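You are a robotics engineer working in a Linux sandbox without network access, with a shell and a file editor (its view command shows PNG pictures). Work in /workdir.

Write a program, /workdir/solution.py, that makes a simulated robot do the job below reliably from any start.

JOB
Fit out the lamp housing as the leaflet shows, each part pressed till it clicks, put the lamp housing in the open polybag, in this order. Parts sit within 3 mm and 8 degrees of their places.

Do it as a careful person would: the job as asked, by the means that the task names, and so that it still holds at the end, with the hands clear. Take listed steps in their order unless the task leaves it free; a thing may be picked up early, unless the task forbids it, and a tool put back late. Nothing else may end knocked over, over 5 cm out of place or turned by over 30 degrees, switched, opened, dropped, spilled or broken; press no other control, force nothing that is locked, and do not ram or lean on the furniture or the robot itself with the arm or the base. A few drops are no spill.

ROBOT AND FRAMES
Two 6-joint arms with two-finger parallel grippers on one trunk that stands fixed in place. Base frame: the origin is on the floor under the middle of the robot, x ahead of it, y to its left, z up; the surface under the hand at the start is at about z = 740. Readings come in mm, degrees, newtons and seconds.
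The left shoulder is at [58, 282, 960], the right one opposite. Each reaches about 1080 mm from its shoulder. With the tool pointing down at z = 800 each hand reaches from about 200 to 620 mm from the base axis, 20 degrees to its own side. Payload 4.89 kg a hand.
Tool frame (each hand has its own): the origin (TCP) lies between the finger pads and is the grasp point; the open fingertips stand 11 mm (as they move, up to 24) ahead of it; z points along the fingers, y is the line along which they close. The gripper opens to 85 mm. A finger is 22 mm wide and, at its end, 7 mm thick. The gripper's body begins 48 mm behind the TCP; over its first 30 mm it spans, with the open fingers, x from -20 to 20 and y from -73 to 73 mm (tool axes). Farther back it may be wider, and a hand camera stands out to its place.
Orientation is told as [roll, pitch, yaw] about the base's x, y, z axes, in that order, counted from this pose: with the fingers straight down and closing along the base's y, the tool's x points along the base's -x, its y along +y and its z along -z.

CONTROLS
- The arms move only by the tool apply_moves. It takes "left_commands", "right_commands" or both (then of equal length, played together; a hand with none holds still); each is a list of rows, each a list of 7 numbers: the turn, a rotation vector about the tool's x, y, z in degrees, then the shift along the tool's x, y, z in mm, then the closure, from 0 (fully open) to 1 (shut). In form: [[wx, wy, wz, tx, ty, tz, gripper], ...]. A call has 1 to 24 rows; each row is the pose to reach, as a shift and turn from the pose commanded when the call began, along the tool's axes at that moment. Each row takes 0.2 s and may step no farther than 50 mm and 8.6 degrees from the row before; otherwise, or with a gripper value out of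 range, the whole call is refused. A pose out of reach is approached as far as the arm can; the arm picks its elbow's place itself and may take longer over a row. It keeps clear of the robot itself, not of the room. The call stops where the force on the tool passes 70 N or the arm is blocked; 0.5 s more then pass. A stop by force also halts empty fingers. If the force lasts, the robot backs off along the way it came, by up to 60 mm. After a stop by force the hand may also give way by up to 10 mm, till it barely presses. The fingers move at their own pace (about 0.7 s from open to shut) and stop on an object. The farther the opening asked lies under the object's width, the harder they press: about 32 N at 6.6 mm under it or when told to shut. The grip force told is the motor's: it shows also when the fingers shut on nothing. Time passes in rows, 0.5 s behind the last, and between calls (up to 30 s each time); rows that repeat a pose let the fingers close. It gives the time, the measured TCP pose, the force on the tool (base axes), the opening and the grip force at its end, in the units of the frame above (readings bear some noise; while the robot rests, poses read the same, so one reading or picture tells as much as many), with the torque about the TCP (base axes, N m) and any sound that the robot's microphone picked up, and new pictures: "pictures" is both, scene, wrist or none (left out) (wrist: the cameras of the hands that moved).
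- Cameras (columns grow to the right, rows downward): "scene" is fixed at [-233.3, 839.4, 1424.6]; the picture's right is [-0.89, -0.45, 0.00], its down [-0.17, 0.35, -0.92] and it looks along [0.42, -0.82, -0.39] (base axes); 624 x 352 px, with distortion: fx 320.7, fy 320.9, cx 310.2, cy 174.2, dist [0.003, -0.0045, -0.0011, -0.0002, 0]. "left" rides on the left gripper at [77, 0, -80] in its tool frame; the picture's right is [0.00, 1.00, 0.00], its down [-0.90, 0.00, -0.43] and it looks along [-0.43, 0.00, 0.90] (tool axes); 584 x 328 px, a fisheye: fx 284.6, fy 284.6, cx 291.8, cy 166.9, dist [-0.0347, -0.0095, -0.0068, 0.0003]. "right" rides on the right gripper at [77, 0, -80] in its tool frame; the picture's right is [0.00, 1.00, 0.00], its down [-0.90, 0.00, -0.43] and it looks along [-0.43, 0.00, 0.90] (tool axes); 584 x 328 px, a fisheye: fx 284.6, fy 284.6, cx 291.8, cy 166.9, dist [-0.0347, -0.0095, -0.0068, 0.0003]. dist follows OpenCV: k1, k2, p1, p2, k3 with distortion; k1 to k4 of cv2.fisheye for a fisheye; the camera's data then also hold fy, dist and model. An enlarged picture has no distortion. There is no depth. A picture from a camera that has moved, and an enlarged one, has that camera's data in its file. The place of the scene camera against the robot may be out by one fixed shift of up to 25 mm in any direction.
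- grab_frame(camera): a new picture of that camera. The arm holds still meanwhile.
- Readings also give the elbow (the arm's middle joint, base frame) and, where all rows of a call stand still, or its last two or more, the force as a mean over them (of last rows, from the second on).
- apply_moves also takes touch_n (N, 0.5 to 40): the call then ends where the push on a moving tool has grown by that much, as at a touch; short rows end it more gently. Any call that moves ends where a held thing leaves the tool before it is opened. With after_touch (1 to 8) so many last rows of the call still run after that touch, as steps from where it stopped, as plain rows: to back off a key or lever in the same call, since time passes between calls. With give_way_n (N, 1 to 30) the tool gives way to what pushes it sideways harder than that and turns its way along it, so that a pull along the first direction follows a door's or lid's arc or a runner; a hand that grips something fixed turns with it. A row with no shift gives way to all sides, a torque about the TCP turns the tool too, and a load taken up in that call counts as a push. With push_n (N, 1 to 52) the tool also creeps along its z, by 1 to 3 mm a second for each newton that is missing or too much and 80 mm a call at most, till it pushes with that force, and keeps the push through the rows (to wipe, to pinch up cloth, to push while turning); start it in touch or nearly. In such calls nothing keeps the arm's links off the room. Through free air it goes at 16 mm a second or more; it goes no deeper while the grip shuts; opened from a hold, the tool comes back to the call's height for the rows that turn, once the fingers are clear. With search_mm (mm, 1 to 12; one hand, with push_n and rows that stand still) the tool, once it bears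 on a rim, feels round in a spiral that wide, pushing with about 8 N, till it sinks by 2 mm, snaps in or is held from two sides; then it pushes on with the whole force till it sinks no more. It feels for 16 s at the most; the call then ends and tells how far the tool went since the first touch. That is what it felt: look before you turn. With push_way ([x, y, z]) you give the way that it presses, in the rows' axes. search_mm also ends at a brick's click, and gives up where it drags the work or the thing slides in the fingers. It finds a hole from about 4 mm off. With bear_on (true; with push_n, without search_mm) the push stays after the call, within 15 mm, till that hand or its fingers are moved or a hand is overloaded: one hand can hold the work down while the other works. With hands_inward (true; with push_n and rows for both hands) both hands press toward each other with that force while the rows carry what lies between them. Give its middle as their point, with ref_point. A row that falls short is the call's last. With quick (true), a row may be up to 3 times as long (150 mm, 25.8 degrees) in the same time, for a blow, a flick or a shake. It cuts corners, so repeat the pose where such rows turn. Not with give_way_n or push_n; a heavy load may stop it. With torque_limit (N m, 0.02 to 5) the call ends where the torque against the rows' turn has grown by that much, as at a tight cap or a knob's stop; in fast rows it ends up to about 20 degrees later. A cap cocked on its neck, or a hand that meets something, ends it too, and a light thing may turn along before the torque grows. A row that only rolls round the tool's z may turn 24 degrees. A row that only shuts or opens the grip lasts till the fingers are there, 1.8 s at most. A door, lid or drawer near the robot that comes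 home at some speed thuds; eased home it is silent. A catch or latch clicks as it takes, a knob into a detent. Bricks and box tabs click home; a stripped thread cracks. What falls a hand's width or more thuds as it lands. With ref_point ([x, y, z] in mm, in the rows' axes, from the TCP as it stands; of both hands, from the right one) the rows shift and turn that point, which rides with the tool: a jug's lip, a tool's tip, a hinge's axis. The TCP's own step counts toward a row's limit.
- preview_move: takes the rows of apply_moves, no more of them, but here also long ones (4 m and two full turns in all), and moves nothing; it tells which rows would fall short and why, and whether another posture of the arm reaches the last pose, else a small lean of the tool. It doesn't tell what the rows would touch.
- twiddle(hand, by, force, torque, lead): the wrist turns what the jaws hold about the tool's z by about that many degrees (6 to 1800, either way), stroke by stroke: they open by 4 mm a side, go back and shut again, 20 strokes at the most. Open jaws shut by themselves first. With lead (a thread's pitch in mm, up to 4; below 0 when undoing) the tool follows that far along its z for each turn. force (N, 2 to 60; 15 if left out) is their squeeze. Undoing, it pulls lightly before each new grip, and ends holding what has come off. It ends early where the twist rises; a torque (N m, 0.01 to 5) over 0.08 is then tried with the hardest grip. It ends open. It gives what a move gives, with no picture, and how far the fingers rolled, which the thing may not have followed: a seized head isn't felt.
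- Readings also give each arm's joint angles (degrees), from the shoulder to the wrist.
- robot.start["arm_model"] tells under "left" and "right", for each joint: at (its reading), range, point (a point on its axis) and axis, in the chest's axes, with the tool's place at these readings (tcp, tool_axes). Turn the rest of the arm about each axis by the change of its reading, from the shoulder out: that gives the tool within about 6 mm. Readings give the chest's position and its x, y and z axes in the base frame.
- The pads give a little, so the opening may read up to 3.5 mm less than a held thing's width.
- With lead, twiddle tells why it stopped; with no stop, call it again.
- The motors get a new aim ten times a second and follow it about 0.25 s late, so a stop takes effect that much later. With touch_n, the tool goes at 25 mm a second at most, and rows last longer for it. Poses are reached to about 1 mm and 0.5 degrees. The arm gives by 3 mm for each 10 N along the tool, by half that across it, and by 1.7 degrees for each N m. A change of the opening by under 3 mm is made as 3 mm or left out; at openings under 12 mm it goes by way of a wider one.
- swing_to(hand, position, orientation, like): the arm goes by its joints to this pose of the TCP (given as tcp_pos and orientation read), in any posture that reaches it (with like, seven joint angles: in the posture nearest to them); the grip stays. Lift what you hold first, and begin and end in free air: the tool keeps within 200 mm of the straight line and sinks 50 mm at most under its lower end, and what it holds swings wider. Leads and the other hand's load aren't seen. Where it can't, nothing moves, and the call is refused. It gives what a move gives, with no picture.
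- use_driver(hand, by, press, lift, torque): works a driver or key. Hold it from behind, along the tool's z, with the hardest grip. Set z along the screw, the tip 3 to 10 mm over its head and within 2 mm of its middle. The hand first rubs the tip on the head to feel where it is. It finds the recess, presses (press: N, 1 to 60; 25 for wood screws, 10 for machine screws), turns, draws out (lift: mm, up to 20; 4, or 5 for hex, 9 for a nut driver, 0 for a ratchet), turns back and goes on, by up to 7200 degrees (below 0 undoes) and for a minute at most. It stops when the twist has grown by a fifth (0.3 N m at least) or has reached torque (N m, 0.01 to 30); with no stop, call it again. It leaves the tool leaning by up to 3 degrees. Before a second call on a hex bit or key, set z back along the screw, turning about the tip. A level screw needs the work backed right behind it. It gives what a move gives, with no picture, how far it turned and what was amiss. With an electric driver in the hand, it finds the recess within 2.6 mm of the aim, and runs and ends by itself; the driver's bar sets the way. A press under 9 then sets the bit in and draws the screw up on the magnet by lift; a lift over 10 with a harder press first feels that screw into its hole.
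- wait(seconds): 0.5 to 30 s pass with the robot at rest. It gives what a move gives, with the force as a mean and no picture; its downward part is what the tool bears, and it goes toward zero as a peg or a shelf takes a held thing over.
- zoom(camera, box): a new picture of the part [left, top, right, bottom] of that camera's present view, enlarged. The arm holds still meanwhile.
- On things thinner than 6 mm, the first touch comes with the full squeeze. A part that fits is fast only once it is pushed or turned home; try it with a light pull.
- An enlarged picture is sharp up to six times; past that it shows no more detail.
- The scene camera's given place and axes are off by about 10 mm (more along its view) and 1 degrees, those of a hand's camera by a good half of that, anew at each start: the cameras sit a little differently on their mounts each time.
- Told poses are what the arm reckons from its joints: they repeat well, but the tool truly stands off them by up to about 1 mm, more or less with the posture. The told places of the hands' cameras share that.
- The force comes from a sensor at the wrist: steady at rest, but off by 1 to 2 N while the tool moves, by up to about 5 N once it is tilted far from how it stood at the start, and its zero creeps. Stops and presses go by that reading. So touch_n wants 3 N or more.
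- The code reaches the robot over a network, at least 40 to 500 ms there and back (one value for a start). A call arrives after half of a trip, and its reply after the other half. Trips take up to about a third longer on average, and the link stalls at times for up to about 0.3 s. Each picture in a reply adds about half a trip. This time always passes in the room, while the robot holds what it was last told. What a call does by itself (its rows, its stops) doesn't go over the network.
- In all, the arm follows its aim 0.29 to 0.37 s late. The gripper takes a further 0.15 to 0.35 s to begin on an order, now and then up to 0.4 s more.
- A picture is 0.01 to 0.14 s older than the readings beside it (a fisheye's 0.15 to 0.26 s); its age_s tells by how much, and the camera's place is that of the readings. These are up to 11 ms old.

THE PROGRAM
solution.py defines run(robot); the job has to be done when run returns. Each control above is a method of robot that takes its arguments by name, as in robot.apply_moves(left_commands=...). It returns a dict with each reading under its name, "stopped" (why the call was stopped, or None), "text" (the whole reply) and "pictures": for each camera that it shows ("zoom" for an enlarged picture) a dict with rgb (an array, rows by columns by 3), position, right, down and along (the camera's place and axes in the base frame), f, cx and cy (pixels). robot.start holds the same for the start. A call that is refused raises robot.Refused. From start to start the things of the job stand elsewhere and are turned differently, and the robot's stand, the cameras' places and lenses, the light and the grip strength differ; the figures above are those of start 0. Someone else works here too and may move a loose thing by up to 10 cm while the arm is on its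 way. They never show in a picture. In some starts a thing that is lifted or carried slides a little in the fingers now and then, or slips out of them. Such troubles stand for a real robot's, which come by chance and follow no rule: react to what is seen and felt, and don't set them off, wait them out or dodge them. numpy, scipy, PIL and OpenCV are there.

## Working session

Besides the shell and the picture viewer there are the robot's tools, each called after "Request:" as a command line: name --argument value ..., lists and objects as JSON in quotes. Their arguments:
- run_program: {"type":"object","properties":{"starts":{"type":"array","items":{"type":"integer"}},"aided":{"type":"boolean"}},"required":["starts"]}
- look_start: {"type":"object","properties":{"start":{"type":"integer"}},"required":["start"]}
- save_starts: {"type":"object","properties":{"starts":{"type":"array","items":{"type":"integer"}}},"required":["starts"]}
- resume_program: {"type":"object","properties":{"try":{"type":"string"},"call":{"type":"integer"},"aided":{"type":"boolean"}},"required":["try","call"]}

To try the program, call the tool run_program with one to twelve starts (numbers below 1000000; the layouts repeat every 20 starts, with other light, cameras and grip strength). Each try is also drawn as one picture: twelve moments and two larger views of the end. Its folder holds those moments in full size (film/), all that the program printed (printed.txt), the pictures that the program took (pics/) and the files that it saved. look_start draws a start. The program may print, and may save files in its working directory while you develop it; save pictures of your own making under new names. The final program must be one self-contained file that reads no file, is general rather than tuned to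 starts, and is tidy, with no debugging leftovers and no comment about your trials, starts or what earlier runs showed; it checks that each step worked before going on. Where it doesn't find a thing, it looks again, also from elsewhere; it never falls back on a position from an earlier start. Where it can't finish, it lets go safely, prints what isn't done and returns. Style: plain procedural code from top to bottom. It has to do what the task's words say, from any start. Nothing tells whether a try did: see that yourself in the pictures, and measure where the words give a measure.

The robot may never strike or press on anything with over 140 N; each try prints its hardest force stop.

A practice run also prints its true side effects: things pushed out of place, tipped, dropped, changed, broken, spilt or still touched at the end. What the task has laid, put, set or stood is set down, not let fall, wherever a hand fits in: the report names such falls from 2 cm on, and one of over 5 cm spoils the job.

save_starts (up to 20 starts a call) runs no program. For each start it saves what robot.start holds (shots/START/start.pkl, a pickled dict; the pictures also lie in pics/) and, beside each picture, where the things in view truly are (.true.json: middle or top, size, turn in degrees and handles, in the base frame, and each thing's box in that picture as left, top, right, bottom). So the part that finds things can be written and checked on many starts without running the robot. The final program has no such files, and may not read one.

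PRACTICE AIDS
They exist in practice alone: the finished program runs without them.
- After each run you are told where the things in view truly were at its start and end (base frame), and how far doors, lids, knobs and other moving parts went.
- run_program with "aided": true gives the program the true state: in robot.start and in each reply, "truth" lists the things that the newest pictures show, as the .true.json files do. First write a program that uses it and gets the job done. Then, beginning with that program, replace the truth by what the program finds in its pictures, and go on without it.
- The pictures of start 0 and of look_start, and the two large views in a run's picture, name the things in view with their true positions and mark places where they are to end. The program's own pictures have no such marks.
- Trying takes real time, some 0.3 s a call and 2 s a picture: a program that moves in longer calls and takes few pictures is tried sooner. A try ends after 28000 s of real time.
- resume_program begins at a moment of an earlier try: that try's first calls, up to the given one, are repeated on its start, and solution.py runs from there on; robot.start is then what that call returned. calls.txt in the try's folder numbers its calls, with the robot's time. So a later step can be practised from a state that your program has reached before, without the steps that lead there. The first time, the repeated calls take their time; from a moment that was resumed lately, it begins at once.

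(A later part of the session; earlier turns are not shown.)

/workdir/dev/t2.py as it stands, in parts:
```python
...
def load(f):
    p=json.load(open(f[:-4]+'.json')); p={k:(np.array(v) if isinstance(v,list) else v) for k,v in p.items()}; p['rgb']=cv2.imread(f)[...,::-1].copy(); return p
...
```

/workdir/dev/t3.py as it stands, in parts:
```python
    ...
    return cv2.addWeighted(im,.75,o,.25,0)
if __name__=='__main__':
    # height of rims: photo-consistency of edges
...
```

View /workdir/runs/015_start0/pressed.png

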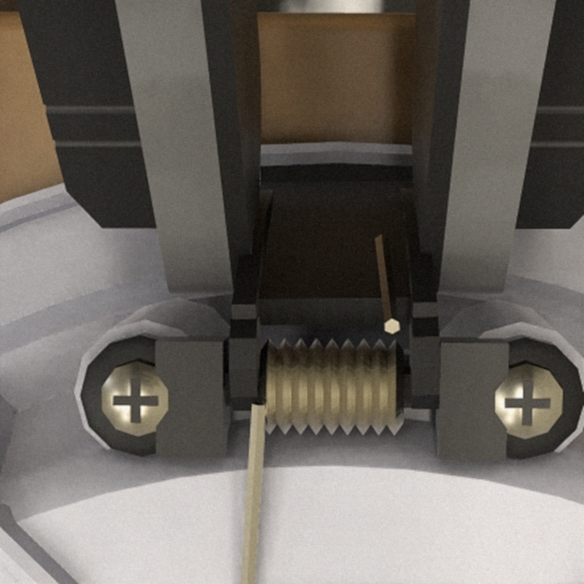

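```bash
cd /workdir
mkdir -p src && python3 - <<'E'
import pickle,numpy as np
s=pickle.load(open('shots/0/start.pkl','rb'))
print(s['arm_model']['left'])
print({k:(v if k!='rgb' else v.shape) for k,v in s['pictures']['left'].items()})
import glob
for i in range(20):
    s=pickle.load(open(f'shots/{i}/start.pkl','rb')); p=s['pictures']['left']; print(i,p['rgb'].shape,p['f'],p['cx'],p['cy'],s['pictures']['right']['f'],s['chest position'])
z=pickle.load(open('runs/008_start0/w01.pkl','rb'))[0]; print({k:(v if k!='rgb' else v.shape) for k,v in z.items()})
E
```

```text
{'at': [0.77, -8.72, 0.0, 98.03, 89.32, 90.06, 0.7], 'range': [[-170.0, 170.0], [-95.0, 112.0], [0.0, 0.0], [2.0, 164.0], [-66.0, 273.0], [-170.0, 170.0], [-175.0, 175.0]], 'point': [[60.0, 420.0, 0.0], [58.2, 282.0, 0.0], [58.2, 282.0, 0.0], [-4.5, 413.9, 420.1], [387.4, 408.6, 424.8], [385.7, 281.6, 424.8], [485.7, 280.4, 324.9]], 'axis': [[0.0, 0.0, -1.0], [0.0134, 0.9999, 0.0], [0.0, 0.0, 0.0], [0.0134, 0.9999, 0.0], [-0.0134, -0.9999, 0.0], [0.9999, -0.0134, 0.0002], [-0.0003, -0.001, 1.0]], 'slides': [False, False, False, False, False, False, False], 'tcp': [485.8, 280.5, 182.8], 'tool_axes': [[-1.0, 0.0012, -0.0003], [0.0012, 1.0, 0.001], [0.0003, 0.001, -1.0]]}
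{'position': array([ 409.2,  280.6, 1222. ]), 'right': array([2.3e-03, 1.0e+00, 8.0e-04]), 'down': array([ 0.9025, -0.0024,  0.4307]), 'along': array([ 4.307e-01, -3.000e-04, -9.025e-01]), 'f': 284.6, 'cx': 291.8, 'cy': 166.9, 'fy': 284.6, 'dist': array([-0.0347, -0.0095, -0.0068,  0.0003]), 'model': 'fisheye', 'age_s': 0.184, 'rgb': (328, 584, 3)}
0 (328, 584, 3) 284.6 291.8 166.9 284.6 [-0.3, 0.2, 960.0]
1 (328, 584, 3) 284.6 291.8 166.9 284.6 [-0.0, -0.1, 960.0]
2 (328, 584, 3) 284.6 291.8 166.9 284.6 [-0.1, 0.0, 960.0]
3 (328, 584, 3) 284.6 291.8 166.9 284.6 [-0.0, -0.0, 960.0]
4 (328, 584, 3) 284.6 291.8 166.9 284.6 [-0.0, -0.1, 960.0]
5 (328, 584, 3) 284.6 291.8 166.9 284.6 [0.0, -0.1, 960.0]
6 (328, 584, 3) 284.6 291.8 166.9 284.6 [-0.0, 0.1, 959.9]
7 (328, 584, 3) 284.6 291.8 166.9 284.6 [0.1, -0.1, 960.1]
8 (328, 584, 3) 284.6 291.8 166.9 284.6 [-0.0, 0.0, 959.9]
9 (328, 584, 3) 284.6 291.8 166.9 284.6 [0.0, -0.1, 959.9]
10 (328, 584, 3) 284.6 291.8 166.9 284.6 [-0.0, -0.0, 960.0]
11 (328, 584, 3) 284.6 291.8 166.9 284.6 [-0.2, 0.0, 960.0]
12 (328, 584, 3) 284.6 291.8 166.9 284.6 [-0.1, -0.1, 959.9]
13 (328, 584, 3) 284.6 291.8 166.9 284.6 [-0.2, -0.1, 960.0]
14 (328, 584, 3) 284.6 291.8 166.9 284.6 [0.0, 0.0, 959.9]
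15 (328, 584, 3) 284.6 291.8 166.9 284.6 [0.0, 0.1, 959.8]
16 (328, 584, 3) 284.6 291.8 166.9 284.6 [-0.1, 0.0, 960.0]
17 (328, 584, 3) 284.6 291.8 166.9 284.6 [-0.1, 0.1, 959.8]
18 (328, 584, 3) 284.6 291.8 166.9 284.6 [-0.0, -0.0, 960.1]
19 (328, 584, 3) 284.6 291.8 166.9 284.6 [-0.2, 0.2, 959.8]
{'position': array([483.6,  12.3, 903.3]), 'right': array([0.0031, 1.    , 0.0044]), 'down': array([ 0.8981, -0.0046,  0.4397]), 'along': array([ 0.4397,  0.0027, -0.8981]), 'f': 1621.4, 'cx': 298.9, 'cy': 293.0, 'age_s': 0.181, 'rgb': (584, 584, 3)}
```

```bash
cd /workdir && cat > src/a_head.py <<'E'
"""Fits out the lamp housing as the leaflet shows, then sets it down in the open polybag.

Lengths are in mm and angles in degrees. A pose is a 4 x 4 matrix, in the base frame unless said otherwise.
"""
from functools import lru_cache
from itertools import product

import cv2
import numpy as np
from numpy.linalg import inv, norm
from scipy.optimize import least_squares
from scipy.spatial import ConvexHull
from scipy.spatial.transform import Rotation

X, Y, UP = np.eye(3)
TABLE = 740.0
HANDS = ("left", "right")

readings = {}   # the newest readings of the robot
jaws = {}       # hand: the opening last asked for
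cameras = {}    # hand: the data of its camera
things = {}     # name: pose of what has been found
bench = {}      # the map of the bench top
obstacles = {}  # name: the planes of a convex body to keep clear of


# ---------------------------------------------------------------- geometry

def unit(vector):
    return np.asarray(vector, float) / norm(vector)


def shift(*offset):
    pose = np.eye(4)
    pose[:3, 3] = np.hstack(offset)
    return pose


def turn(axis, degrees):
    pose = np.eye(4)
    pose[:3, :3] = Rotation.from_rotvec(unit(axis) * degrees, degrees=True).as_matrix()
    return pose


def frame(origin, y, z):
    pose = shift(origin)
    pose[:3, :3] = np.c_[np.cross(y, z), y, z]
    return pose


def apply(pose, points):
    return np.asarray(points, float) @ pose[:3, :3].T + pose[:3, 3]


def rotation_vector(pose):
    return Rotation.from_matrix(pose[:3, :3]).as_rotvec(degrees=True)


def heading(vector):
    return np.degrees(np.arctan2(vector[1], vector[0]))


def angle_between(a, b):
    return np.degrees(np.arccos(np.clip(unit(a) @ unit(b), -1, 1)))


def box(xs, ys, zs):
    return np.array(list(product(xs, ys, zs)), float)


def prism(profile, *ys):
    return np.array([(x, y, z) for x, z in profile for y in ys], float)


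def circle(radius, corners=24):
    angles = np.arange(corners) * 2 * np.pi / corners
    return radius * np.c_[np.cos(angles), np.sin(angles)]


def lathe(*rings):
    """A round body from (radius, height) pairs."""
    return np.array([(x, y, z) for radius, z in rings for x, y in circle(radius)])


def rounded_box(length, width, height, radius):
    """A box about its middle, with rounded edges."""
    bulge = [radius * unit(way) for way in product((0, 1), repeat=3) if any(way)]
    corner = np.array([length, width, height]) / 2 - radius + bulge
    return np.vstack([corner * signs for signs in product((-1, 1), repeat=3)])


E
cat > src/b_shapes.py <<'E'
# ---------------------------------------------------------------- shapes of the things, as lists of convex pieces

# The clip is drawn as fitted: origin between its lugs, x outward. FLAT lays it lugs down about its middle.
FLAT = shift(-16.1, 0, -0.4) @ turn(Y, -48.5)
CLIP_SIDES = [(circle(3.35, 10), 5.1), ([(1, 3), (2.9, 3), (14.5, -11.3), (10.7, -14), (3.05, -1.6)], 5.6),
              ([(14.5, -11.3), (19.15, -22.8), (16.75, -24.2), (10.7, -14)], 5.6)]
CLIP_BLADE = [[(3.05, -1.6), (4.4, -0.7), (12, -13.2), (10.7, -14)],
              [(10.7, -14), (12, -13.2), (18.55, -23.15), (19.85, -25.5), (19.55, -27.7), (16.75, -24.2)],
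              [(19.85, -25.5), (23.05, -27.1), (21.55, -28.25), (19.55, -27.7)]]
CLIP = ([prism(profile, side * inner, side * 6.9) for side in (-1, 1) for profile, inner in CLIP_SIDES]
        + [prism(profile, -6.9, 6.9) for profile in CLIP_BLADE])

# Each part has its origin in its middle and z up as it stands ready to be taken.
SHAPES = {
    "clip": [apply(FLAT, piece) for piece in CLIP],
    "grommet": [lathe((4.8, -9.25), (4.8, -4)), lathe((9, -4.25), (9, 7.2), (7, 9.25))],
    "block": [rounded_box(30, 20, 16, 1.2)],
    "cover": [rounded_box(42, 32, 22, 2.5)],
    "driver": [rounded_box(66, 32, 22, 2)],
}
SIZES = {kind: np.ptp(np.vstack(pieces), axis=0) for kind, pieces in SHAPES.items()}

# The housing's frame has its origin on the axis, level with the screw heads, and the lifting tab toward -y.
HOUSING_HEIGHT = 69.8
SCREWS = box((-13.5, 13.5), (-66.8, 66.8), (0,))
BOSSES = box((-33,), (-34, 34), (0,))
HOUSING = [lathe((86, -40), (86, -35)), lathe((76, -35), (73, 0.5)), box((-13, 13), (-41.5, -38.5), (0, 24.5))]
NEST = [box((-52, 52), (-88, 88), (-70, -40)), box((-12, 12), (-110, 110), (-70, -65))]

# The leaflet's frame has its origin in the middle of its front edge, with x toward the back.
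LEAFLET = [np.vstack([box((0, 193), (-210, 210), (0,)), box((96,), (-210, 210), (265,))])]
BAG = [box((-115, 115), (-115, 115), (0, 110))]


E
cat > src/c_arm.py <<'E'
# ---------------------------------------------------------------- the arms: reach and room

def tool_pose(hand):
    pose = shift(readings[hand + "_tcp_pos"])
    pose[:3, :3] = Rotation.from_euler("xyz", readings[hand + "_orientation"], degrees=True).as_matrix()
    return pose @ turn(Y, 180)


def arm_base(hand):
    return np.array([60, 420 if hand == "left" else -420, 960])


def wrist_of(hand, position, z):
    """The wrist's middle, the level direction in which the arm points and the axis of the wrist's middle joint."""
    wrist = position - 242 * z
    span = wrist - arm_base(hand)
    aim = np.radians(heading(span)) + np.sign(arm_base(hand)[1]) * np.arcsin(min(1, 134 / norm(span[:2])))
    ahead = np.array([np.cos(aim), np.sin(aim), 0])
    return wrist, ahead, unit(np.cross(z, np.cross(UP, ahead)))


def spin_of(hand, pose):
    """The last joint's angle; at 0 the camera is on the robot's side of the tool."""
    link = wrist_of(hand, pose[:3, 3], pose[:3, 2])[2]
    return np.degrees(np.arctan2(link @ pose[:3, 1], -link @ pose[:3, 0]))


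def spare_reach(hand, pose):
    """How far the arm is from being stretched out at this pose; below 0 if it cannot take the pose."""
    wrist, ahead, link = wrist_of(hand, pose[:3, 3], pose[:3, 2])
    span = wrist - 100 * link - arm_base(hand)
    if abs(spin_of(hand, pose)) > 163 or span @ ahead < 200 or pose[2, 2] > -0.25:
        return -1
    return 808 - np.hypot(span @ ahead, span[2])


def tip_depth(opening):
    """How far the fingertips stand ahead of the TCP."""
    return np.interp(opening, [16, 28.5, 40.6, 55.4, 70.6, 85], [24.2, 23.6, 22.3, 20, 16.2, 10.8])


def finger_shape(opening):
    tip, half = tip_depth(opening), opening / 2
    blocks = [(11, 0, 7, 0, 37.5), (7.5, 7, 13.5, 6, 40), (15, 0, 30, 38, 56)]
    return [box((-x, x), (side * (half + y0), side * (half + y1)), (tip - z0, tip - z1))
            for side in (-1, 1) for x, y0, y1, z0, z1 in blocks]


def palm_shape(opening):
    half = max(62, opening / 2 + 32)
    return [box((-20, 20), (-half, half), (-32, -80)), box((-38, 38), (-42, 42), (-80, -190)),
            box((38, 99), (-22, 22), (-76, -115)), box((-51, -28), (-22, 22), (-80, -120))]


def skin(corners, spacing):
    """Points on the surface of a box."""
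    low, high = corners.min(0), corners.max(0)
    points = box(*[np.linspace(a, b, int((b - a) / spacing) + 2) for a, b in zip(low, high)])
    return points[((points == low) | (points == high)).any(1)]


@lru_cache(None)
def gripper_points(opening):
    return np.vstack([skin(piece, 8) for piece in finger_shape(opening)]
                     + [skin(piece, 22) for piece in palm_shape(opening)])


def add_obstacle(name, pieces, pose):
    obstacles[name] = [ConvexHull(apply(pose, piece)) for piece in pieces]


def gap_to_obstacles(points, ignore=()):
    """For each point its distance from the nearest obstacle, at most 60."""
    gap = np.full(len(points), 60.0)
    for name, hulls in obstacles.items():
        for hull in hulls if name not in ignore else ():
            near = np.maximum(hull.min_bound - points, points - hull.max_bound).max(1) < 60
            if near.any():
                planes = (points[near] @ hull.equations[:, :3].T + hull.equations[:, 3]).max(1)
                gap[near] = np.minimum(gap[near], planes)
    return gap


def room(hand, pose, opening, ignore=()):
    """The least gap between the hand with its wrist and the obstacles. Only the fingertips may near the table."""
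    points = apply(pose, gripper_points(round(opening)))
    behind = gripper_points(round(opening))[:, 2] < -14
    wrist, ahead, link = wrist_of(hand, pose[:3, 3], pose[:3, 2])
    joint = wrist - 100 * link
    balls = np.array([wrist, joint, joint + np.sign(arm_base(hand)[1]) * 127 * np.cross(UP, ahead)])
    shells = (balls[:, None] + 62 * np.vstack([np.eye(3), -np.eye(3)])).reshape(-1, 3)
    points = np.vstack([points[behind], shells, points[~behind]])
    bulk = behind.sum() + len(shells)
    gap = gap_to_obstacles(points, ignore)
    return min(gap[:bulk].min() - 4, gap[bulk:].min(), points[:bulk, 2].min() - TABLE - 4)


# ---------------------------------------------------------------- the arms: moves

def play(robot, hand, steps, **options):
    """One call of apply_moves; the steps are poses in the frame of the tool."""
    closure = float(np.clip(1 - jaws[hand] / 85, 0, 1))
    rows = [[*map(float, rotation_vector(step)), *map(float, step[:3, 3]), closure] for step in steps]
    reply = robot.apply_moves(**{hand + "_commands": rows}, **options)
    readings.update(reply)
    return reply


def way_between(hand, start, goal, stride):
    """Poses along the straight line, with the wrist turning the way that its joint allows."""
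    spins = spin_of(hand, start), spin_of(hand, goal)
    count = int(max(norm(goal[:3, 3] - start[:3, 3]) / stride, norm(rotation_vector(inv(start) @ goal)) / 7)) + 1
    while True:
        way = [start]
        for share in np.arange(1, count + 1) / count:
            blend = (1 - share) * start + share * goal
            position, z = blend[:3, 3], unit(blend[:3, 2])
            x = -apply(turn(z, spins[0] + share * (spins[1] - spins[0])), wrist_of(hand, position, z)[2])
            way.append(frame(position, np.cross(z, x), z))
        if max(norm(rotation_vector(inv(a) @ b)) for a, b in zip(way, way[1:])) < 8:
            return way
        count += 1 + count // 6


def move(robot, hand, *goals, stride=45, rest=1, **options):
    """Goes through the goals in straight lines. Returns why the robot stopped short, or None."""
    way = [tool_pose(hand)]
    for goal in goals:
        way += way_between(hand, way[-1], goal, stride)[1:]
    way += [way[-1]] * rest
    for first in range(0, len(way) - 1, 24):
        reply = play(robot, hand, [inv(way[first]) @ pose for pose in way[first + 1:first + 25]], **options)
        if reply["stopped"]:
            return reply["stopped"]
    return None


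def set_jaws(robot, hand, opening):
    jaws[hand] = opening
    play(robot, hand, [np.eye(4)] * 2)


def raised(pose, height):
    """The pose, lifted so that the TCP is at least this high over the table."""
    return shift(0, 0, max(0, TABLE + height - pose[2, 3])) @ pose


def travel(robot, hand, goal, rest=1):
    """Goes to the goal by the lowest route that has room, from and to poses in free air."""
    start, opening = tool_pose(hand), readings[hand + "_opening"]
    best = (-np.inf, None)
    for height, back in product((0, 150, 200, 270), (0, 60, 150)):
        route = [shift(-back, 0, 0) @ raised(pose, height) for pose in (start, goal)] + [goal]
        way = [pose for a, b in zip([start] + route, route) for pose in way_between(hand, a, b, 25)[1:]]
        slack = np.inf
        for pose in way:
            away = min(norm(pose[:3, 3] - end[:3, 3]) for end in (start, goal))
            slack = min(slack, room(hand, pose, opening) - min(22, away / 3))
            if spare_reach(hand, pose) < -5:
                slack = min(slack, -50)
            if slack < best[0]:
                break
        if slack > best[0]:
            best = (slack, route)
        if slack > 0:
            break
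    return move(robot, hand, *best[1], rest=rest)


def park(robot, hand):
    travel(robot, hand, shift(400, 1.1 * arm_base(hand)[1], TABLE + 400) @ turn(Y, 180), rest=0)


E
cat > src/d_see.py <<'E'
# ---------------------------------------------------------------- pictures

def picture_pose(picture):
    left, _, right = np.linalg.svd(np.c_[picture["right"], picture["down"], picture["along"]])
    pose = shift(picture["position"])
    pose[:3, :3] = left @ right
    return pose


def small_pose(numbers):
    pose = shift(numbers[:3])
    pose[:3, :3] = Rotation.from_rotvec(numbers[3:], degrees=True).as_matrix()
    return pose


def eye_of(view):
    """The camera's pose, corrected for how it really sits on its mount."""
    return view["told"] @ cameras[view["hand"]]["correction"]


def project(view, points, eye=None):
    seen = apply(inv(eye_of(view) if eye is None else eye), points)
    return seen[..., :2] / np.maximum(seen[..., 2:], 1) * view["f"] + view["centre"]


def sample(image, pixels, outside=0):
    return cv2.remap(image, np.float32(pixels), None, cv2.INTER_LINEAR, borderValue=(outside,) * 3)


def silhouette(view, pieces, pose):
    mask = np.zeros(view["rgb"].shape[:2], np.uint8)
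    for piece in pieces:
        pixels = np.clip(project(view, apply(pose, piece)), -4000, 4000)
        cv2.fillConvexPoly(mask, cv2.convexHull(np.int32(pixels * 8)), 1, shift=3)
    return mask


def photograph(robot, hand, target, radius):
    """An enlarged picture of what lies within the radius of the target."""
    camera = cameras[hand]
    ray = apply(inv(tool_pose(hand) @ camera["mount"] @ camera["correction"]), target)
    middle = camera["centre"] + camera["f"] * np.radians(angle_between(ray, UP)) * ray[:2] / (norm(ray[:2]) + 1e-9)
    half = np.clip(camera["f"] * np.arctan(radius / norm(ray)), 45, min(camera["size"]) / 2)
    middle = np.clip(middle, half, camera["size"] - half)
    picture = robot.zoom(camera=hand, box=[*map(float, middle - half), *map(float, middle + half)])["pictures"]["zoom"]
    return {"hand": hand, "rgb": picture["rgb"], "f": picture["f"], "centre": np.array([picture["cx"], picture["cy"]]),
            "told": picture_pose(picture), "tool": tool_pose(hand), "opening": readings[hand + "_opening"]}


def viewpoint(hand, target, distance, azimuth, elevation):
    """The free tool pose from which the camera sees the target most nearly as wished, or None."""
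    others = product(range(-160, 161, 20), (88, 80, 72, 64, 56, 48, 40), (1, 1.25, 1.5))
    wishes = [(azimuth, elevation, 1), *others]
    wishes.sort(key=lambda w: abs(w[0] - azimuth) + 2.5 * abs(w[1] - elevation) + 100 * w[2])
    facing = heading(wrist_of(hand, target, -UP)[1])
    for swing, slope, farther in wishes:
        stand = shift(target) @ turn(UP, facing + swing)
        eye = apply(stand @ turn(Y, slope), [-distance * farther, 0, 0])
        pose = stand @ turn(Y, 180 + slope - 64.5 - np.clip(slope - 64.5, 0, 12))
        pose[:3, 3] += eye - (pose @ cameras[hand]["mount"])[:3, 3]
        if spare_reach(hand, pose) > 3 and room(hand, pose, readings[hand + "_opening"]) > 22:
            return pose
    return None


def look(robot, hand, target, radius, distance, azimuth, elevation):
    pose = viewpoint(hand, target, distance, azimuth, elevation)
    if pose is not None:
        travel(robot, hand, pose, rest=2)
    return photograph(robot, hand, target, radius)


def begin(robot):
    readings.update(robot.start)
    for hand in HANDS:
        picture = robot.start["pictures"][hand]
        jaws[hand] = 85
        cameras[hand] = {"mount": inv(tool_pose(hand)) @ picture_pose(picture), "correction": np.eye(4),
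                         "f": picture["f"], "centre": np.array([picture["cx"], picture["cy"]]),
                         "size": np.array(picture["rgb"].shape[1::-1])}


E
cat > dev/collect.py <<'E'
import pickle, time
def run(robot):
    begin(robot)
    truth={}
    def note():
        for t in readings.get('truth',[]): truth[t['name'],tuple(t['centre'])]=t
    note()
    for cam in ('scene',): readings.update(robot.grab_frame(camera=cam)); note()
    log={'cameras':cameras,'truth':truth,'views':{}}
    V=log['views']
    H=np.array([t for t in truth.values() if t['name']=='lamp housing'][0]['centre'],float); H[2]=TABLE+HOUSING_HEIGHT
    add_obstacle('housing',HOUSING+NEST,shift(H)); add_obstacle('bag',BAG,shift(H[0],H[1]-290,TABLE))
    add_obstacle('high',[box((H[0]+100,1500),(-600,700),(TABLE,TABLE+275))],np.eye(4))
    park(robot,'left')
    h='right'
    V['first']=look(robot,h,np.array([660,0,TABLE]),1000,480,0,76)
    for k,(x,y,el) in enumerate([(0,-290,88),(120,-30,72),(-120,-30,80)]):
        V[f'tileR{k}']=look(robot,h,np.array([H[0]+x,H[1]+y,TABLE]),240,430,0,el)
    del obstacles['high']
    add_obstacle('leaflet',[LEAFLET[0]*[1,1.4,1]],shift(H[0]+125,H[1]+40,TABLE))
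    cal=[(250,0,64),(180,75,60),(180,-75,60),(180,0,46),(200,20,85)]
    for k,c in enumerate(cal): V[f'calR{k}']=look(robot,h,H,85,*c)
    park(robot,h); h='left'
    for k,c in enumerate(cal): V[f'calL{k}']=look(robot,h,H,85,*c)
    for k,(x,y,el) in enumerate([(-90,150,80),(120,150,72),(120,400,72),(-90,400,80)]):
        V[f'tileL{k}']=look(robot,h,np.array([H[0]+x,H[1]+y,TABLE]),240,400,0,el)
    readings.update(robot.grab_frame(camera='left')); note()
    for k,t in enumerate(list(truth.values())):
        if t['name'].split()[-1] in SHAPES:
            for j,c in enumerate([(180,-40,64),(180,50,52)]):
                V[f"{t['name'].split()[-1]}{k}_{j}"]=look(robot,h,np.array(t['centre'],float),55 if 'driver' in t['name'] else 40,*c)
    print(readings['clock'],time.process_time())
    pickle.dump(log,open('log.pkl','wb'))
E
cat src/[a-d]_*.py dev/collect.py > solution.py
```

```text
(no output)
```

Request:
run_program --starts '[21,22]' --aided true

```text
start 21: the program ran to its end; ended at 118 s after 67 calls; force stops 0; side effects: none; picture: runs/016_start21/film.png
truly, at the start (base frame, mm): spring clip middle [902.0, 322.0, 747.0], turned 16.0 degrees; spring clip middle [632.0, 4.0, 747.0], turned -157.0 degrees; cable grommet middle [867.0, -59.0, 749.0], turned 52.0 degrees; terminal block middle [833.0, 240.0, 748.0], turned 48.0 degrees; terminal cover middle [871.0, 53.0, 751.0], turned -121.0 degrees; lamp driver middle [939.0, 137.0, 751.0], turned 124.0 degrees; lamp housing middle [762.0, -100.0, 802.0], turned -90.0 degrees; open polybag middle [762.0, -390.0, 779.0]
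truly, at the end (base frame, mm): spring clip middle [902.0, 322.0, 747.0], turned 16.0 degrees; spring clip middle [632.0, 4.0, 747.0], turned -157.0 degrees; cable grommet middle [867.0, -59.0, 749.0], turned 52.0 degrees; terminal block middle [833.0, 240.0, 748.0], turned 48.0 degrees; terminal cover middle [871.0, 53.0, 751.0], turned -121.0 degrees; lamp driver middle [939.0, 137.0, 751.0], turned 124.0 degrees; lamp housing middle [762.0, -100.0, 802.0], turned -90.0 degrees; open polybag middle [762.0, -390.0, 779.0]; leaflet middle [1098.0, -10.0, 873.0], turned -94.0 degrees
117.9 2.055954657

start 22: the program ran to its end; ended at 124 s after 66 calls; force stops 0; side effects: none; picture: runs/016_start22/film.png
truly, at the start (base frame, mm): spring clip middle [614.0, 205.0, 747.0], turned -99.0 degrees; spring clip middle [461.0, 227.0, 747.0], turned -113.0 degrees; cable grommet middle [682.0, 386.0, 749.0], turned 147.0 degrees; terminal block middle [479.0, 98.0, 748.0], turned 4.0 degrees; terminal cover middle [573.0, 473.0, 751.0], turned 172.0 degrees; lamp driver middle [689.0, 229.0, 751.0], turned -91.0 degrees; lamp housing middle [612.0, 50.0, 802.0], turned -90.0 degrees; open polybag middle [612.0, -240.0, 779.0]
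truly, at the end (base frame, mm): spring clip middle [614.0, 205.0, 747.0], turned -99.0 degrees; spring clip middle [461.0, 227.0, 747.0], turned -113.0 degrees; cable grommet middle [682.0, 386.0, 749.0], turned 147.0 degrees; terminal block middle [479.0, 98.0, 748.0], turned 4.0 degrees; terminal cover middle [573.0, 473.0, 751.0], turned 172.0 degrees; lamp driver middle [689.0, 229.0, 751.0], turned -91.0 degrees; lamp housing middle [612.0, 50.0, 802.0], turned -90.0 degrees; open polybag middle [612.0, -240.0, 779.0]; leaflet middle [886.0, 209.0, 873.0], turned -105.0 degrees
123.5 1.775869869
```

```bash
cd /workdir && cat > dev/show.py <<'E'
import sys,pickle,cv2,numpy as np
def montage(ims,cols,sc,out='v/m.png'):
    ims=[cv2.resize(i,None,fx=sc,fy=sc,interpolation=cv2.INTER_CUBIC if sc>1 else cv2.INTER_AREA) for i in ims]
    ims=[i if i.ndim==3 else np.dstack([i]*3) for i in ims]
    h=max(i.shape[0] for i in ims); w=max(i.shape[1] for i in ims)
    rows=-(-len(ims)//cols); M=np.zeros((rows*h,cols*w,3),np.uint8)
    for k,i in enumerate(ims): M[k//cols*h:k//cols*h+i.shape[0],k%cols*w:k%cols*w+i.shape[1]]=i
    cv2.imwrite(out,M)
def label(im,t):
    im=np.ascontiguousarray(im); cv2.putText(im,str(t),(4,24),0,.8,(0,255,255),2); return im
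if __name__=='__main__':
    L=pickle.load(open(sys.argv[1],'rb'))
    montage([label(v['rgb'][::-1,::-1,::-1],k) for k,v in L['views'].items()],6,.54)
E
python3 dev/show.py runs/016_start21/log.pkl; ls -la runs/016_start21; df -h . | tail -1
```

```text
total 31536
drwxr-xr-x  4 agent agent     4096 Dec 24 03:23 .
drwxr-xr-x 18 agent agent     4096 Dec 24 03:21 ..
-rw-r--r--  1 agent agent     1259 Jan  1  1970 calls.txt
drwxr-xr-x  2 agent agent     4096 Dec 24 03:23 film
-rw-r--r--  1 agent agent  1534038 Jan  1  1970 film.png
-rw-r--r--  1 agent agent 30711602 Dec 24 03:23 log.pkl
drwxr-xr-x  2 agent agent     4096 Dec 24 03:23 pics
-rw-r--r--  1 agent agent       18 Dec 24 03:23 printed.txt
-rw-r--r--  1 agent agent    17370 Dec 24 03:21 solution.py
/dev/vda        252G  1.8G   80G   3% /
```

View /workdir/v/m.png

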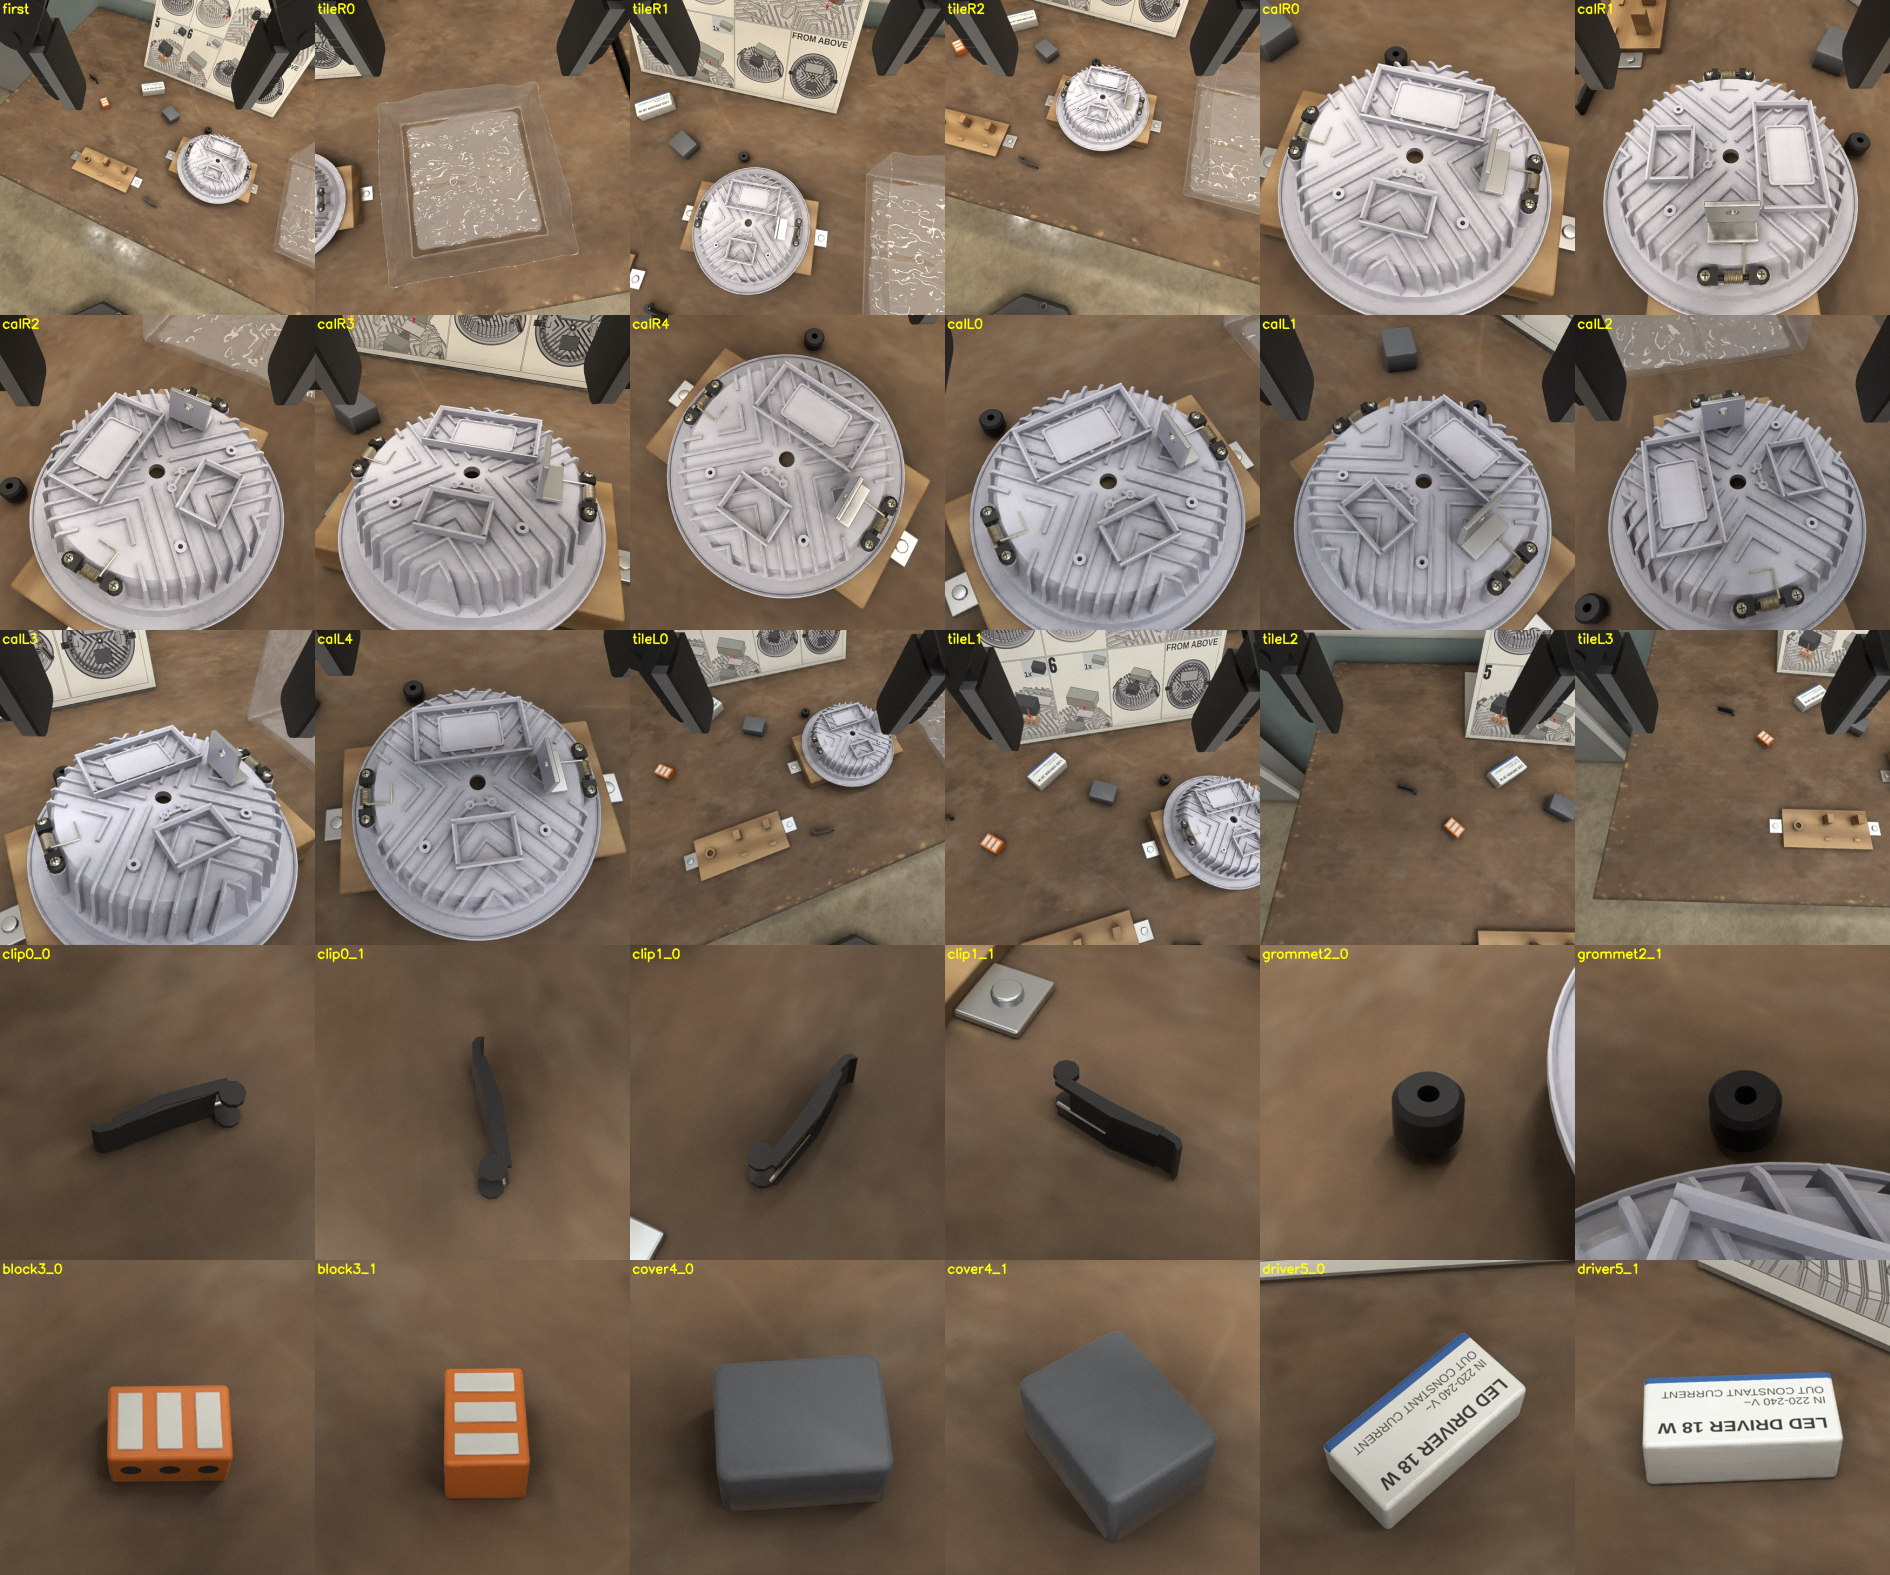

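```bash
cd /workdir && python3 - <<'E'
s=open('dev/collect.py').read()
s=s.replace("    print(readings['clock']","""    for j,c in enumerate([(220,0,85),(200,0,42),(200,70,42)]): V[f'rack{j}']=look(robot,h,np.array([H[0]-100,H[1]+235,750]),100,*c)
    print(readings['clock']""")
open('dev/collect.py','w').write(s)
E
cat src/[a-d]_*.py dev/collect.py > solution.py
```

```text
(no output)
```

Request:
run_program --starts '[20,23,24,25,26,27,28,29,30]' --aided true

```text
start 20: the program ran to its end; ended at 152 s after 72 calls; force stops 0; side effects: none; picture: runs/017_start20/film.png
truly, at the start (base frame, mm): spring clip middle [637.0, 334.0, 747.0], turned -128.0 degrees; spring clip middle [560.0, 12.0, 747.0], turned -160.0 degrees; cable grommet middle [842.0, 173.0, 749.0], turned -3.0 degrees; terminal block middle [537.0, 101.0, 748.0], turned 16.0 degrees; terminal cover middle [748.0, 328.0, 751.0], turned 179.0 degrees; lamp driver middle [784.0, 206.0, 751.0], turned -82.0 degrees; lamp housing middle [712.0, 0.0, 802.0], turned -90.0 degrees; open polybag middle [712.0, -290.0, 779.0]
truly, at the end (base frame, mm): spring clip middle [637.0, 334.0, 747.0], turned -128.0 degrees; spring clip middle [560.0, 12.0, 747.0], turned -160.0 degrees; cable grommet middle [842.0, 173.0, 749.0], turned -3.0 degrees; terminal block middle [537.0, 101.0, 748.0], turned 16.0 degrees; terminal cover middle [748.0, 328.0, 751.0], turned 179.0 degrees; lamp driver middle [784.0, 206.0, 751.0], turned -82.0 degrees; lamp housing middle [712.0, 0.0, 802.0], turned -90.0 degrees; open polybag middle [712.0, -290.0, 779.0]; leaflet middle [1008.0, 41.0, 873.0], turned -82.0 degrees
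151.5 1.887910743

start 23: the program ran to its end; ended at 129 s after 72 calls; force stops 0; side effects: none; picture: runs/017_start23/film.png
truly, at the start (base frame, mm): spring clip middle [596.0, 356.0, 755.0], turned -171.0 degrees; spring clip middle [746.0, 266.0, 747.0], turned 132.0 degrees; cable grommet middle [574.0, 410.0, 749.0], turned -34.0 degrees; terminal block middle [545.0, 188.0, 748.0], turned 8.0 degrees; terminal cover middle [750.0, 200.0, 751.0], turned 38.0 degrees; lamp driver middle [681.0, 441.0, 751.0], turned 153.0 degrees; lamp housing middle [712.0, 50.0, 802.0], turned -90.0 degrees; open polybag middle [712.0, -240.0, 779.0]
truly, at the end (base frame, mm): spring clip middle [596.0, 356.0, 755.0], turned -171.0 degrees; spring clip middle [746.0, 266.0, 747.0], turned 132.0 degrees; cable grommet middle [574.0, 410.0, 749.0], turned -34.0 degrees; terminal block middle [545.0, 188.0, 748.0], turned 8.0 degrees; terminal cover middle [750.0, 200.0, 751.0], turned 38.0 degrees; lamp driver middle [681.0, 441.0, 751.0], turned 153.0 degrees; lamp housing middle [712.0, 50.0, 802.0], turned -90.0 degrees; open polybag middle [712.0, -240.0, 779.0]; leaflet middle [977.0, 101.0, 873.0], turned -81.0 degrees
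129.2 1.872187134

start 24: the program ran to its end; ended at 163 s after 72 calls; force stops 0; side effects: none; picture: runs/017_start24/film.png
truly, at the start (base frame, mm): spring clip middle [619.0, 307.0, 755.0], turned 153.0 degrees; spring clip middle [699.0, 328.0, 747.0], turned 15.0 degrees; cable grommet middle [893.0, 392.0, 749.0], turned -12.0 degrees; terminal block middle [590.0, 125.0, 748.0], turned -136.0 degrees; terminal cover middle [725.0, 411.0, 751.0], turned -28.0 degrees; lamp driver middle [714.0, 225.0, 751.0], turned 151.0 degrees; lamp housing middle [712.0, 50.0, 802.0], turned -90.0 degrees; open polybag middle [712.0, -240.0, 779.0]
truly, at the end (base frame, mm): spring clip middle [619.0, 307.0, 755.0], turned 153.0 degrees; spring clip middle [699.0, 328.0, 747.0], turned 15.0 degrees; cable grommet middle [893.0, 392.0, 749.0], turned -12.0 degrees; terminal block middle [590.0, 125.0, 748.0], turned -136.0 degrees; terminal cover middle [725.0, 411.0, 751.0], turned -28.0 degrees; lamp driver middle [714.0, 225.0, 751.0], turned 151.0 degrees; lamp housing middle [712.0, 50.0, 802.0], turned -90.0 degrees; open polybag middle [712.0, -240.0, 779.0]; leaflet middle [1034.0, 166.0, 873.0], turned -89.0 degrees
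161.9 2.13517888

start 25: the program ran to its end; ended at 126 s after 72 calls; force stops 0; side effects: none; picture: runs/017_start25/film.png
truly, at the start (base frame, mm): spring clip middle [387.0, 367.0, 747.0], turned 2.0 degrees; spring clip middle [793.0, 390.0, 747.0], turned 36.0 degrees; cable grommet middle [658.0, 229.0, 749.0], turned 75.0 degrees; terminal block middle [659.0, 425.0, 748.0], turned 8.0 degrees; terminal cover middle [601.0, 290.0, 751.0], turned -168.0 degrees; lamp driver middle [408.0, 113.0, 751.0], turned -30.0 degrees; lamp housing middle [562.0, 100.0, 802.0], turned -90.0 degrees; open polybag middle [562.0, -190.0, 779.0]; leaflet middle [813.0, 69.0, 873.0], turned -96.0 degrees
truly, at the end (base frame, mm): spring clip middle [387.0, 367.0, 747.0], turned 2.0 degrees; spring clip middle [793.0, 390.0, 747.0], turned 36.0 degrees; cable grommet middle [658.0, 229.0, 749.0], turned 75.0 degrees; terminal block middle [659.0, 425.0, 748.0], turned 8.0 degrees; terminal cover middle [601.0, 290.0, 751.0], turned -168.0 degrees; lamp driver middle [408.0, 113.0, 751.0], turned -30.0 degrees; lamp housing middle [562.0, 100.0, 802.0], turned -90.0 degrees; open polybag middle [562.0, -190.0, 779.0]; leaflet middle [813.0, 69.0, 873.0], turned -96.0 degrees
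126.3 2.274654717

start 26: the program ran to its end; ended at 146 s after 72 calls; force stops 0; side effects: none; picture: runs/017_start26/film.png
truly, at the start (base frame, mm): spring clip middle [766.0, 134.0, 747.0], turned -88.0 degrees; cable grommet middle [531.0, 83.0, 749.0], turned -95.0 degrees; terminal block middle [757.0, 91.0, 748.0], turned 8.0 degrees; terminal cover middle [707.0, 327.0, 751.0], turned 157.0 degrees; lamp driver middle [557.0, 6.0, 751.0], turned -55.0 degrees; lamp housing middle [712.0, -50.0, 802.0], turned -90.0 degrees; open polybag middle [712.0, -340.0, 779.0]
truly, at the end (base frame, mm): spring clip middle [876.0, 76.0, 747.0], turned -75.0 degrees; spring clip middle [766.0, 134.0, 747.0], turned -88.0 degrees; cable grommet middle [531.0, 83.0, 749.0], turned -95.0 degrees; terminal block middle [757.0, 91.0, 748.0], turned 8.0 degrees; terminal cover middle [707.0, 327.0, 751.0], turned 157.0 degrees; lamp driver middle [557.0, 6.0, 751.0], turned -55.0 degrees; lamp housing middle [712.0, -50.0, 802.0], turned -90.0 degrees; open polybag middle [712.0, -340.0, 779.0]
145.8 2.09739421

start 27: the program ran to its end; ended at 145 s after 73 calls; force stops 0; side effects: none; picture: runs/017_start27/film.png
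truly, at the start (base frame, mm): spring clip middle [677.0, 436.0, 747.0], turned -104.0 degrees; spring clip middle [781.0, 193.0, 747.0], turned 69.0 degrees; cable grommet middle [769.0, 236.0, 749.0], turned 3.0 degrees; terminal block middle [584.0, 34.0, 748.0], turned -179.0 degrees; terminal cover middle [747.0, 372.0, 751.0], turned 93.0 degrees; lamp driver middle [837.0, 92.0, 751.0], turned 91.0 degrees; lamp housing middle [712.0, 50.0, 802.0], turned -90.0 degrees; open polybag middle [712.0, -240.0, 779.0]
truly, at the end (base frame, mm): spring clip middle [677.0, 436.0, 747.0], turned -104.0 degrees; spring clip middle [781.0, 193.0, 747.0], turned 69.0 degrees; cable grommet middle [769.0, 236.0, 749.0], turned 3.0 degrees; terminal block middle [584.0, 34.0, 748.0], turned -179.0 degrees; terminal cover middle [747.0, 372.0, 751.0], turned 93.0 degrees; lamp driver middle [837.0, 92.0, 751.0], turned 91.0 degrees; lamp housing middle [712.0, 50.0, 802.0], turned -90.0 degrees; open polybag middle [712.0, -240.0, 779.0]; leaflet middle [1009.0, 183.0, 873.0], turned -84.0 degrees
144.4 2.237860744

start 28: the program ran to its end; ended at 147 s after 72 calls; force stops 0; side effects: none; picture: runs/017_start28/film.png
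truly, at the start (base frame, mm): spring clip middle [498.0, 319.0, 747.0], turned 147.0 degrees; spring clip middle [669.0, 187.0, 747.0], turned 70.0 degrees; cable grommet middle [582.0, 258.0, 749.0], turned 36.0 degrees; terminal block middle [713.0, 238.0, 748.0], turned -12.0 degrees; terminal cover middle [831.0, 291.0, 751.0], turned 52.0 degrees; lamp driver middle [487.0, 36.0, 751.0], turned 77.0 degrees; lamp housing middle [612.0, -50.0, 802.0], turned -90.0 degrees; open polybag middle [612.0, -340.0, 779.0]
truly, at the end (base frame, mm): spring clip middle [498.0, 319.0, 747.0], turned 147.0 degrees; spring clip middle [669.0, 187.0, 747.0], turned 70.0 degrees; cable grommet middle [582.0, 258.0, 749.0], turned 36.0 degrees; terminal block middle [713.0, 238.0, 748.0], turned -12.0 degrees; terminal cover middle [831.0, 291.0, 751.0], turned 52.0 degrees; lamp driver middle [487.0, 36.0, 751.0], turned 77.0 degrees; lamp housing middle [612.0, -50.0, 802.0], turned -90.0 degrees; open polybag middle [612.0, -340.0, 779.0]
146.8 2.143958002

start 29: the program ran to its end; ended at 152 s after 72 calls; force stops 0; side effects: none; picture: runs/017_start29/film.png
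truly, at the start (base frame, mm): spring clip middle [719.0, 360.0, 747.0], turned -45.0 degrees; spring clip middle [613.0, 388.0, 747.0], turned -87.0 degrees; cable grommet middle [842.0, 224.0, 749.0], turned -176.0 degrees; terminal block middle [803.0, 171.0, 748.0], turned -21.0 degrees; terminal cover middle [536.0, 271.0, 751.0], turned -57.0 degrees; lamp driver middle [651.0, 186.0, 751.0], turned 39.0 degrees; lamp housing middle [712.0, 50.0, 802.0], turned -90.0 degrees; open polybag middle [712.0, -240.0, 779.0]
truly, at the end (base frame, mm): spring clip middle [719.0, 360.0, 747.0], turned -45.0 degrees; spring clip middle [613.0, 388.0, 747.0], turned -87.0 degrees; cable grommet middle [842.0, 224.0, 749.0], turned -176.0 degrees; terminal block middle [803.0, 171.0, 748.0], turned -21.0 degrees; terminal cover middle [536.0, 271.0, 751.0], turned -57.0 degrees; lamp driver middle [651.0, 186.0, 751.0], turned 39.0 degrees; lamp housing middle [712.0, 50.0, 802.0], turned -90.0 degrees; open polybag middle [712.0, -240.0, 779.0]
150.9 1.946523065

start 30: the program ran to its end; ended at 139 s after 72 calls; force stops 0; side effects: none; picture: runs/017_start30/film.png
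truly, at the start (base frame, mm): spring clip middle [857.0, 65.0, 747.0], turned -165.0 degrees; spring clip middle [572.0, 307.0, 748.0], turned 36.0 degrees; cable grommet middle [773.0, 322.0, 749.0], turned 28.0 degrees; terminal block middle [656.0, 363.0, 748.0], turned -87.0 degrees; terminal cover middle [766.0, 184.0, 751.0], turned -106.0 degrees; lamp driver middle [557.0, 103.0, 751.0], turned 78.0 degrees; lamp housing middle [712.0, 0.0, 802.0], turned -90.0 degrees; open polybag middle [712.0, -290.0, 779.0]
truly, at the end (base frame, mm): spring clip middle [857.0, 65.0, 747.0], turned -165.0 degrees; spring clip middle [572.0, 307.0, 748.0], turned 36.0 degrees; cable grommet middle [773.0, 322.0, 749.0], turned 28.0 degrees; terminal block middle [656.0, 363.0, 748.0], turned -87.0 degrees; terminal cover middle [766.0, 184.0, 751.0], turned -106.0 degrees; lamp driver middle [557.0, 103.0, 751.0], turned 78.0 degrees; lamp housing middle [712.0, 0.0, 802.0], turned -90.0 degrees; open polybag middle [712.0, -290.0, 779.0]; leaflet middle [1028.0, 82.0, 873.0], turned -91.0 degrees
138.4 2.077175668
```

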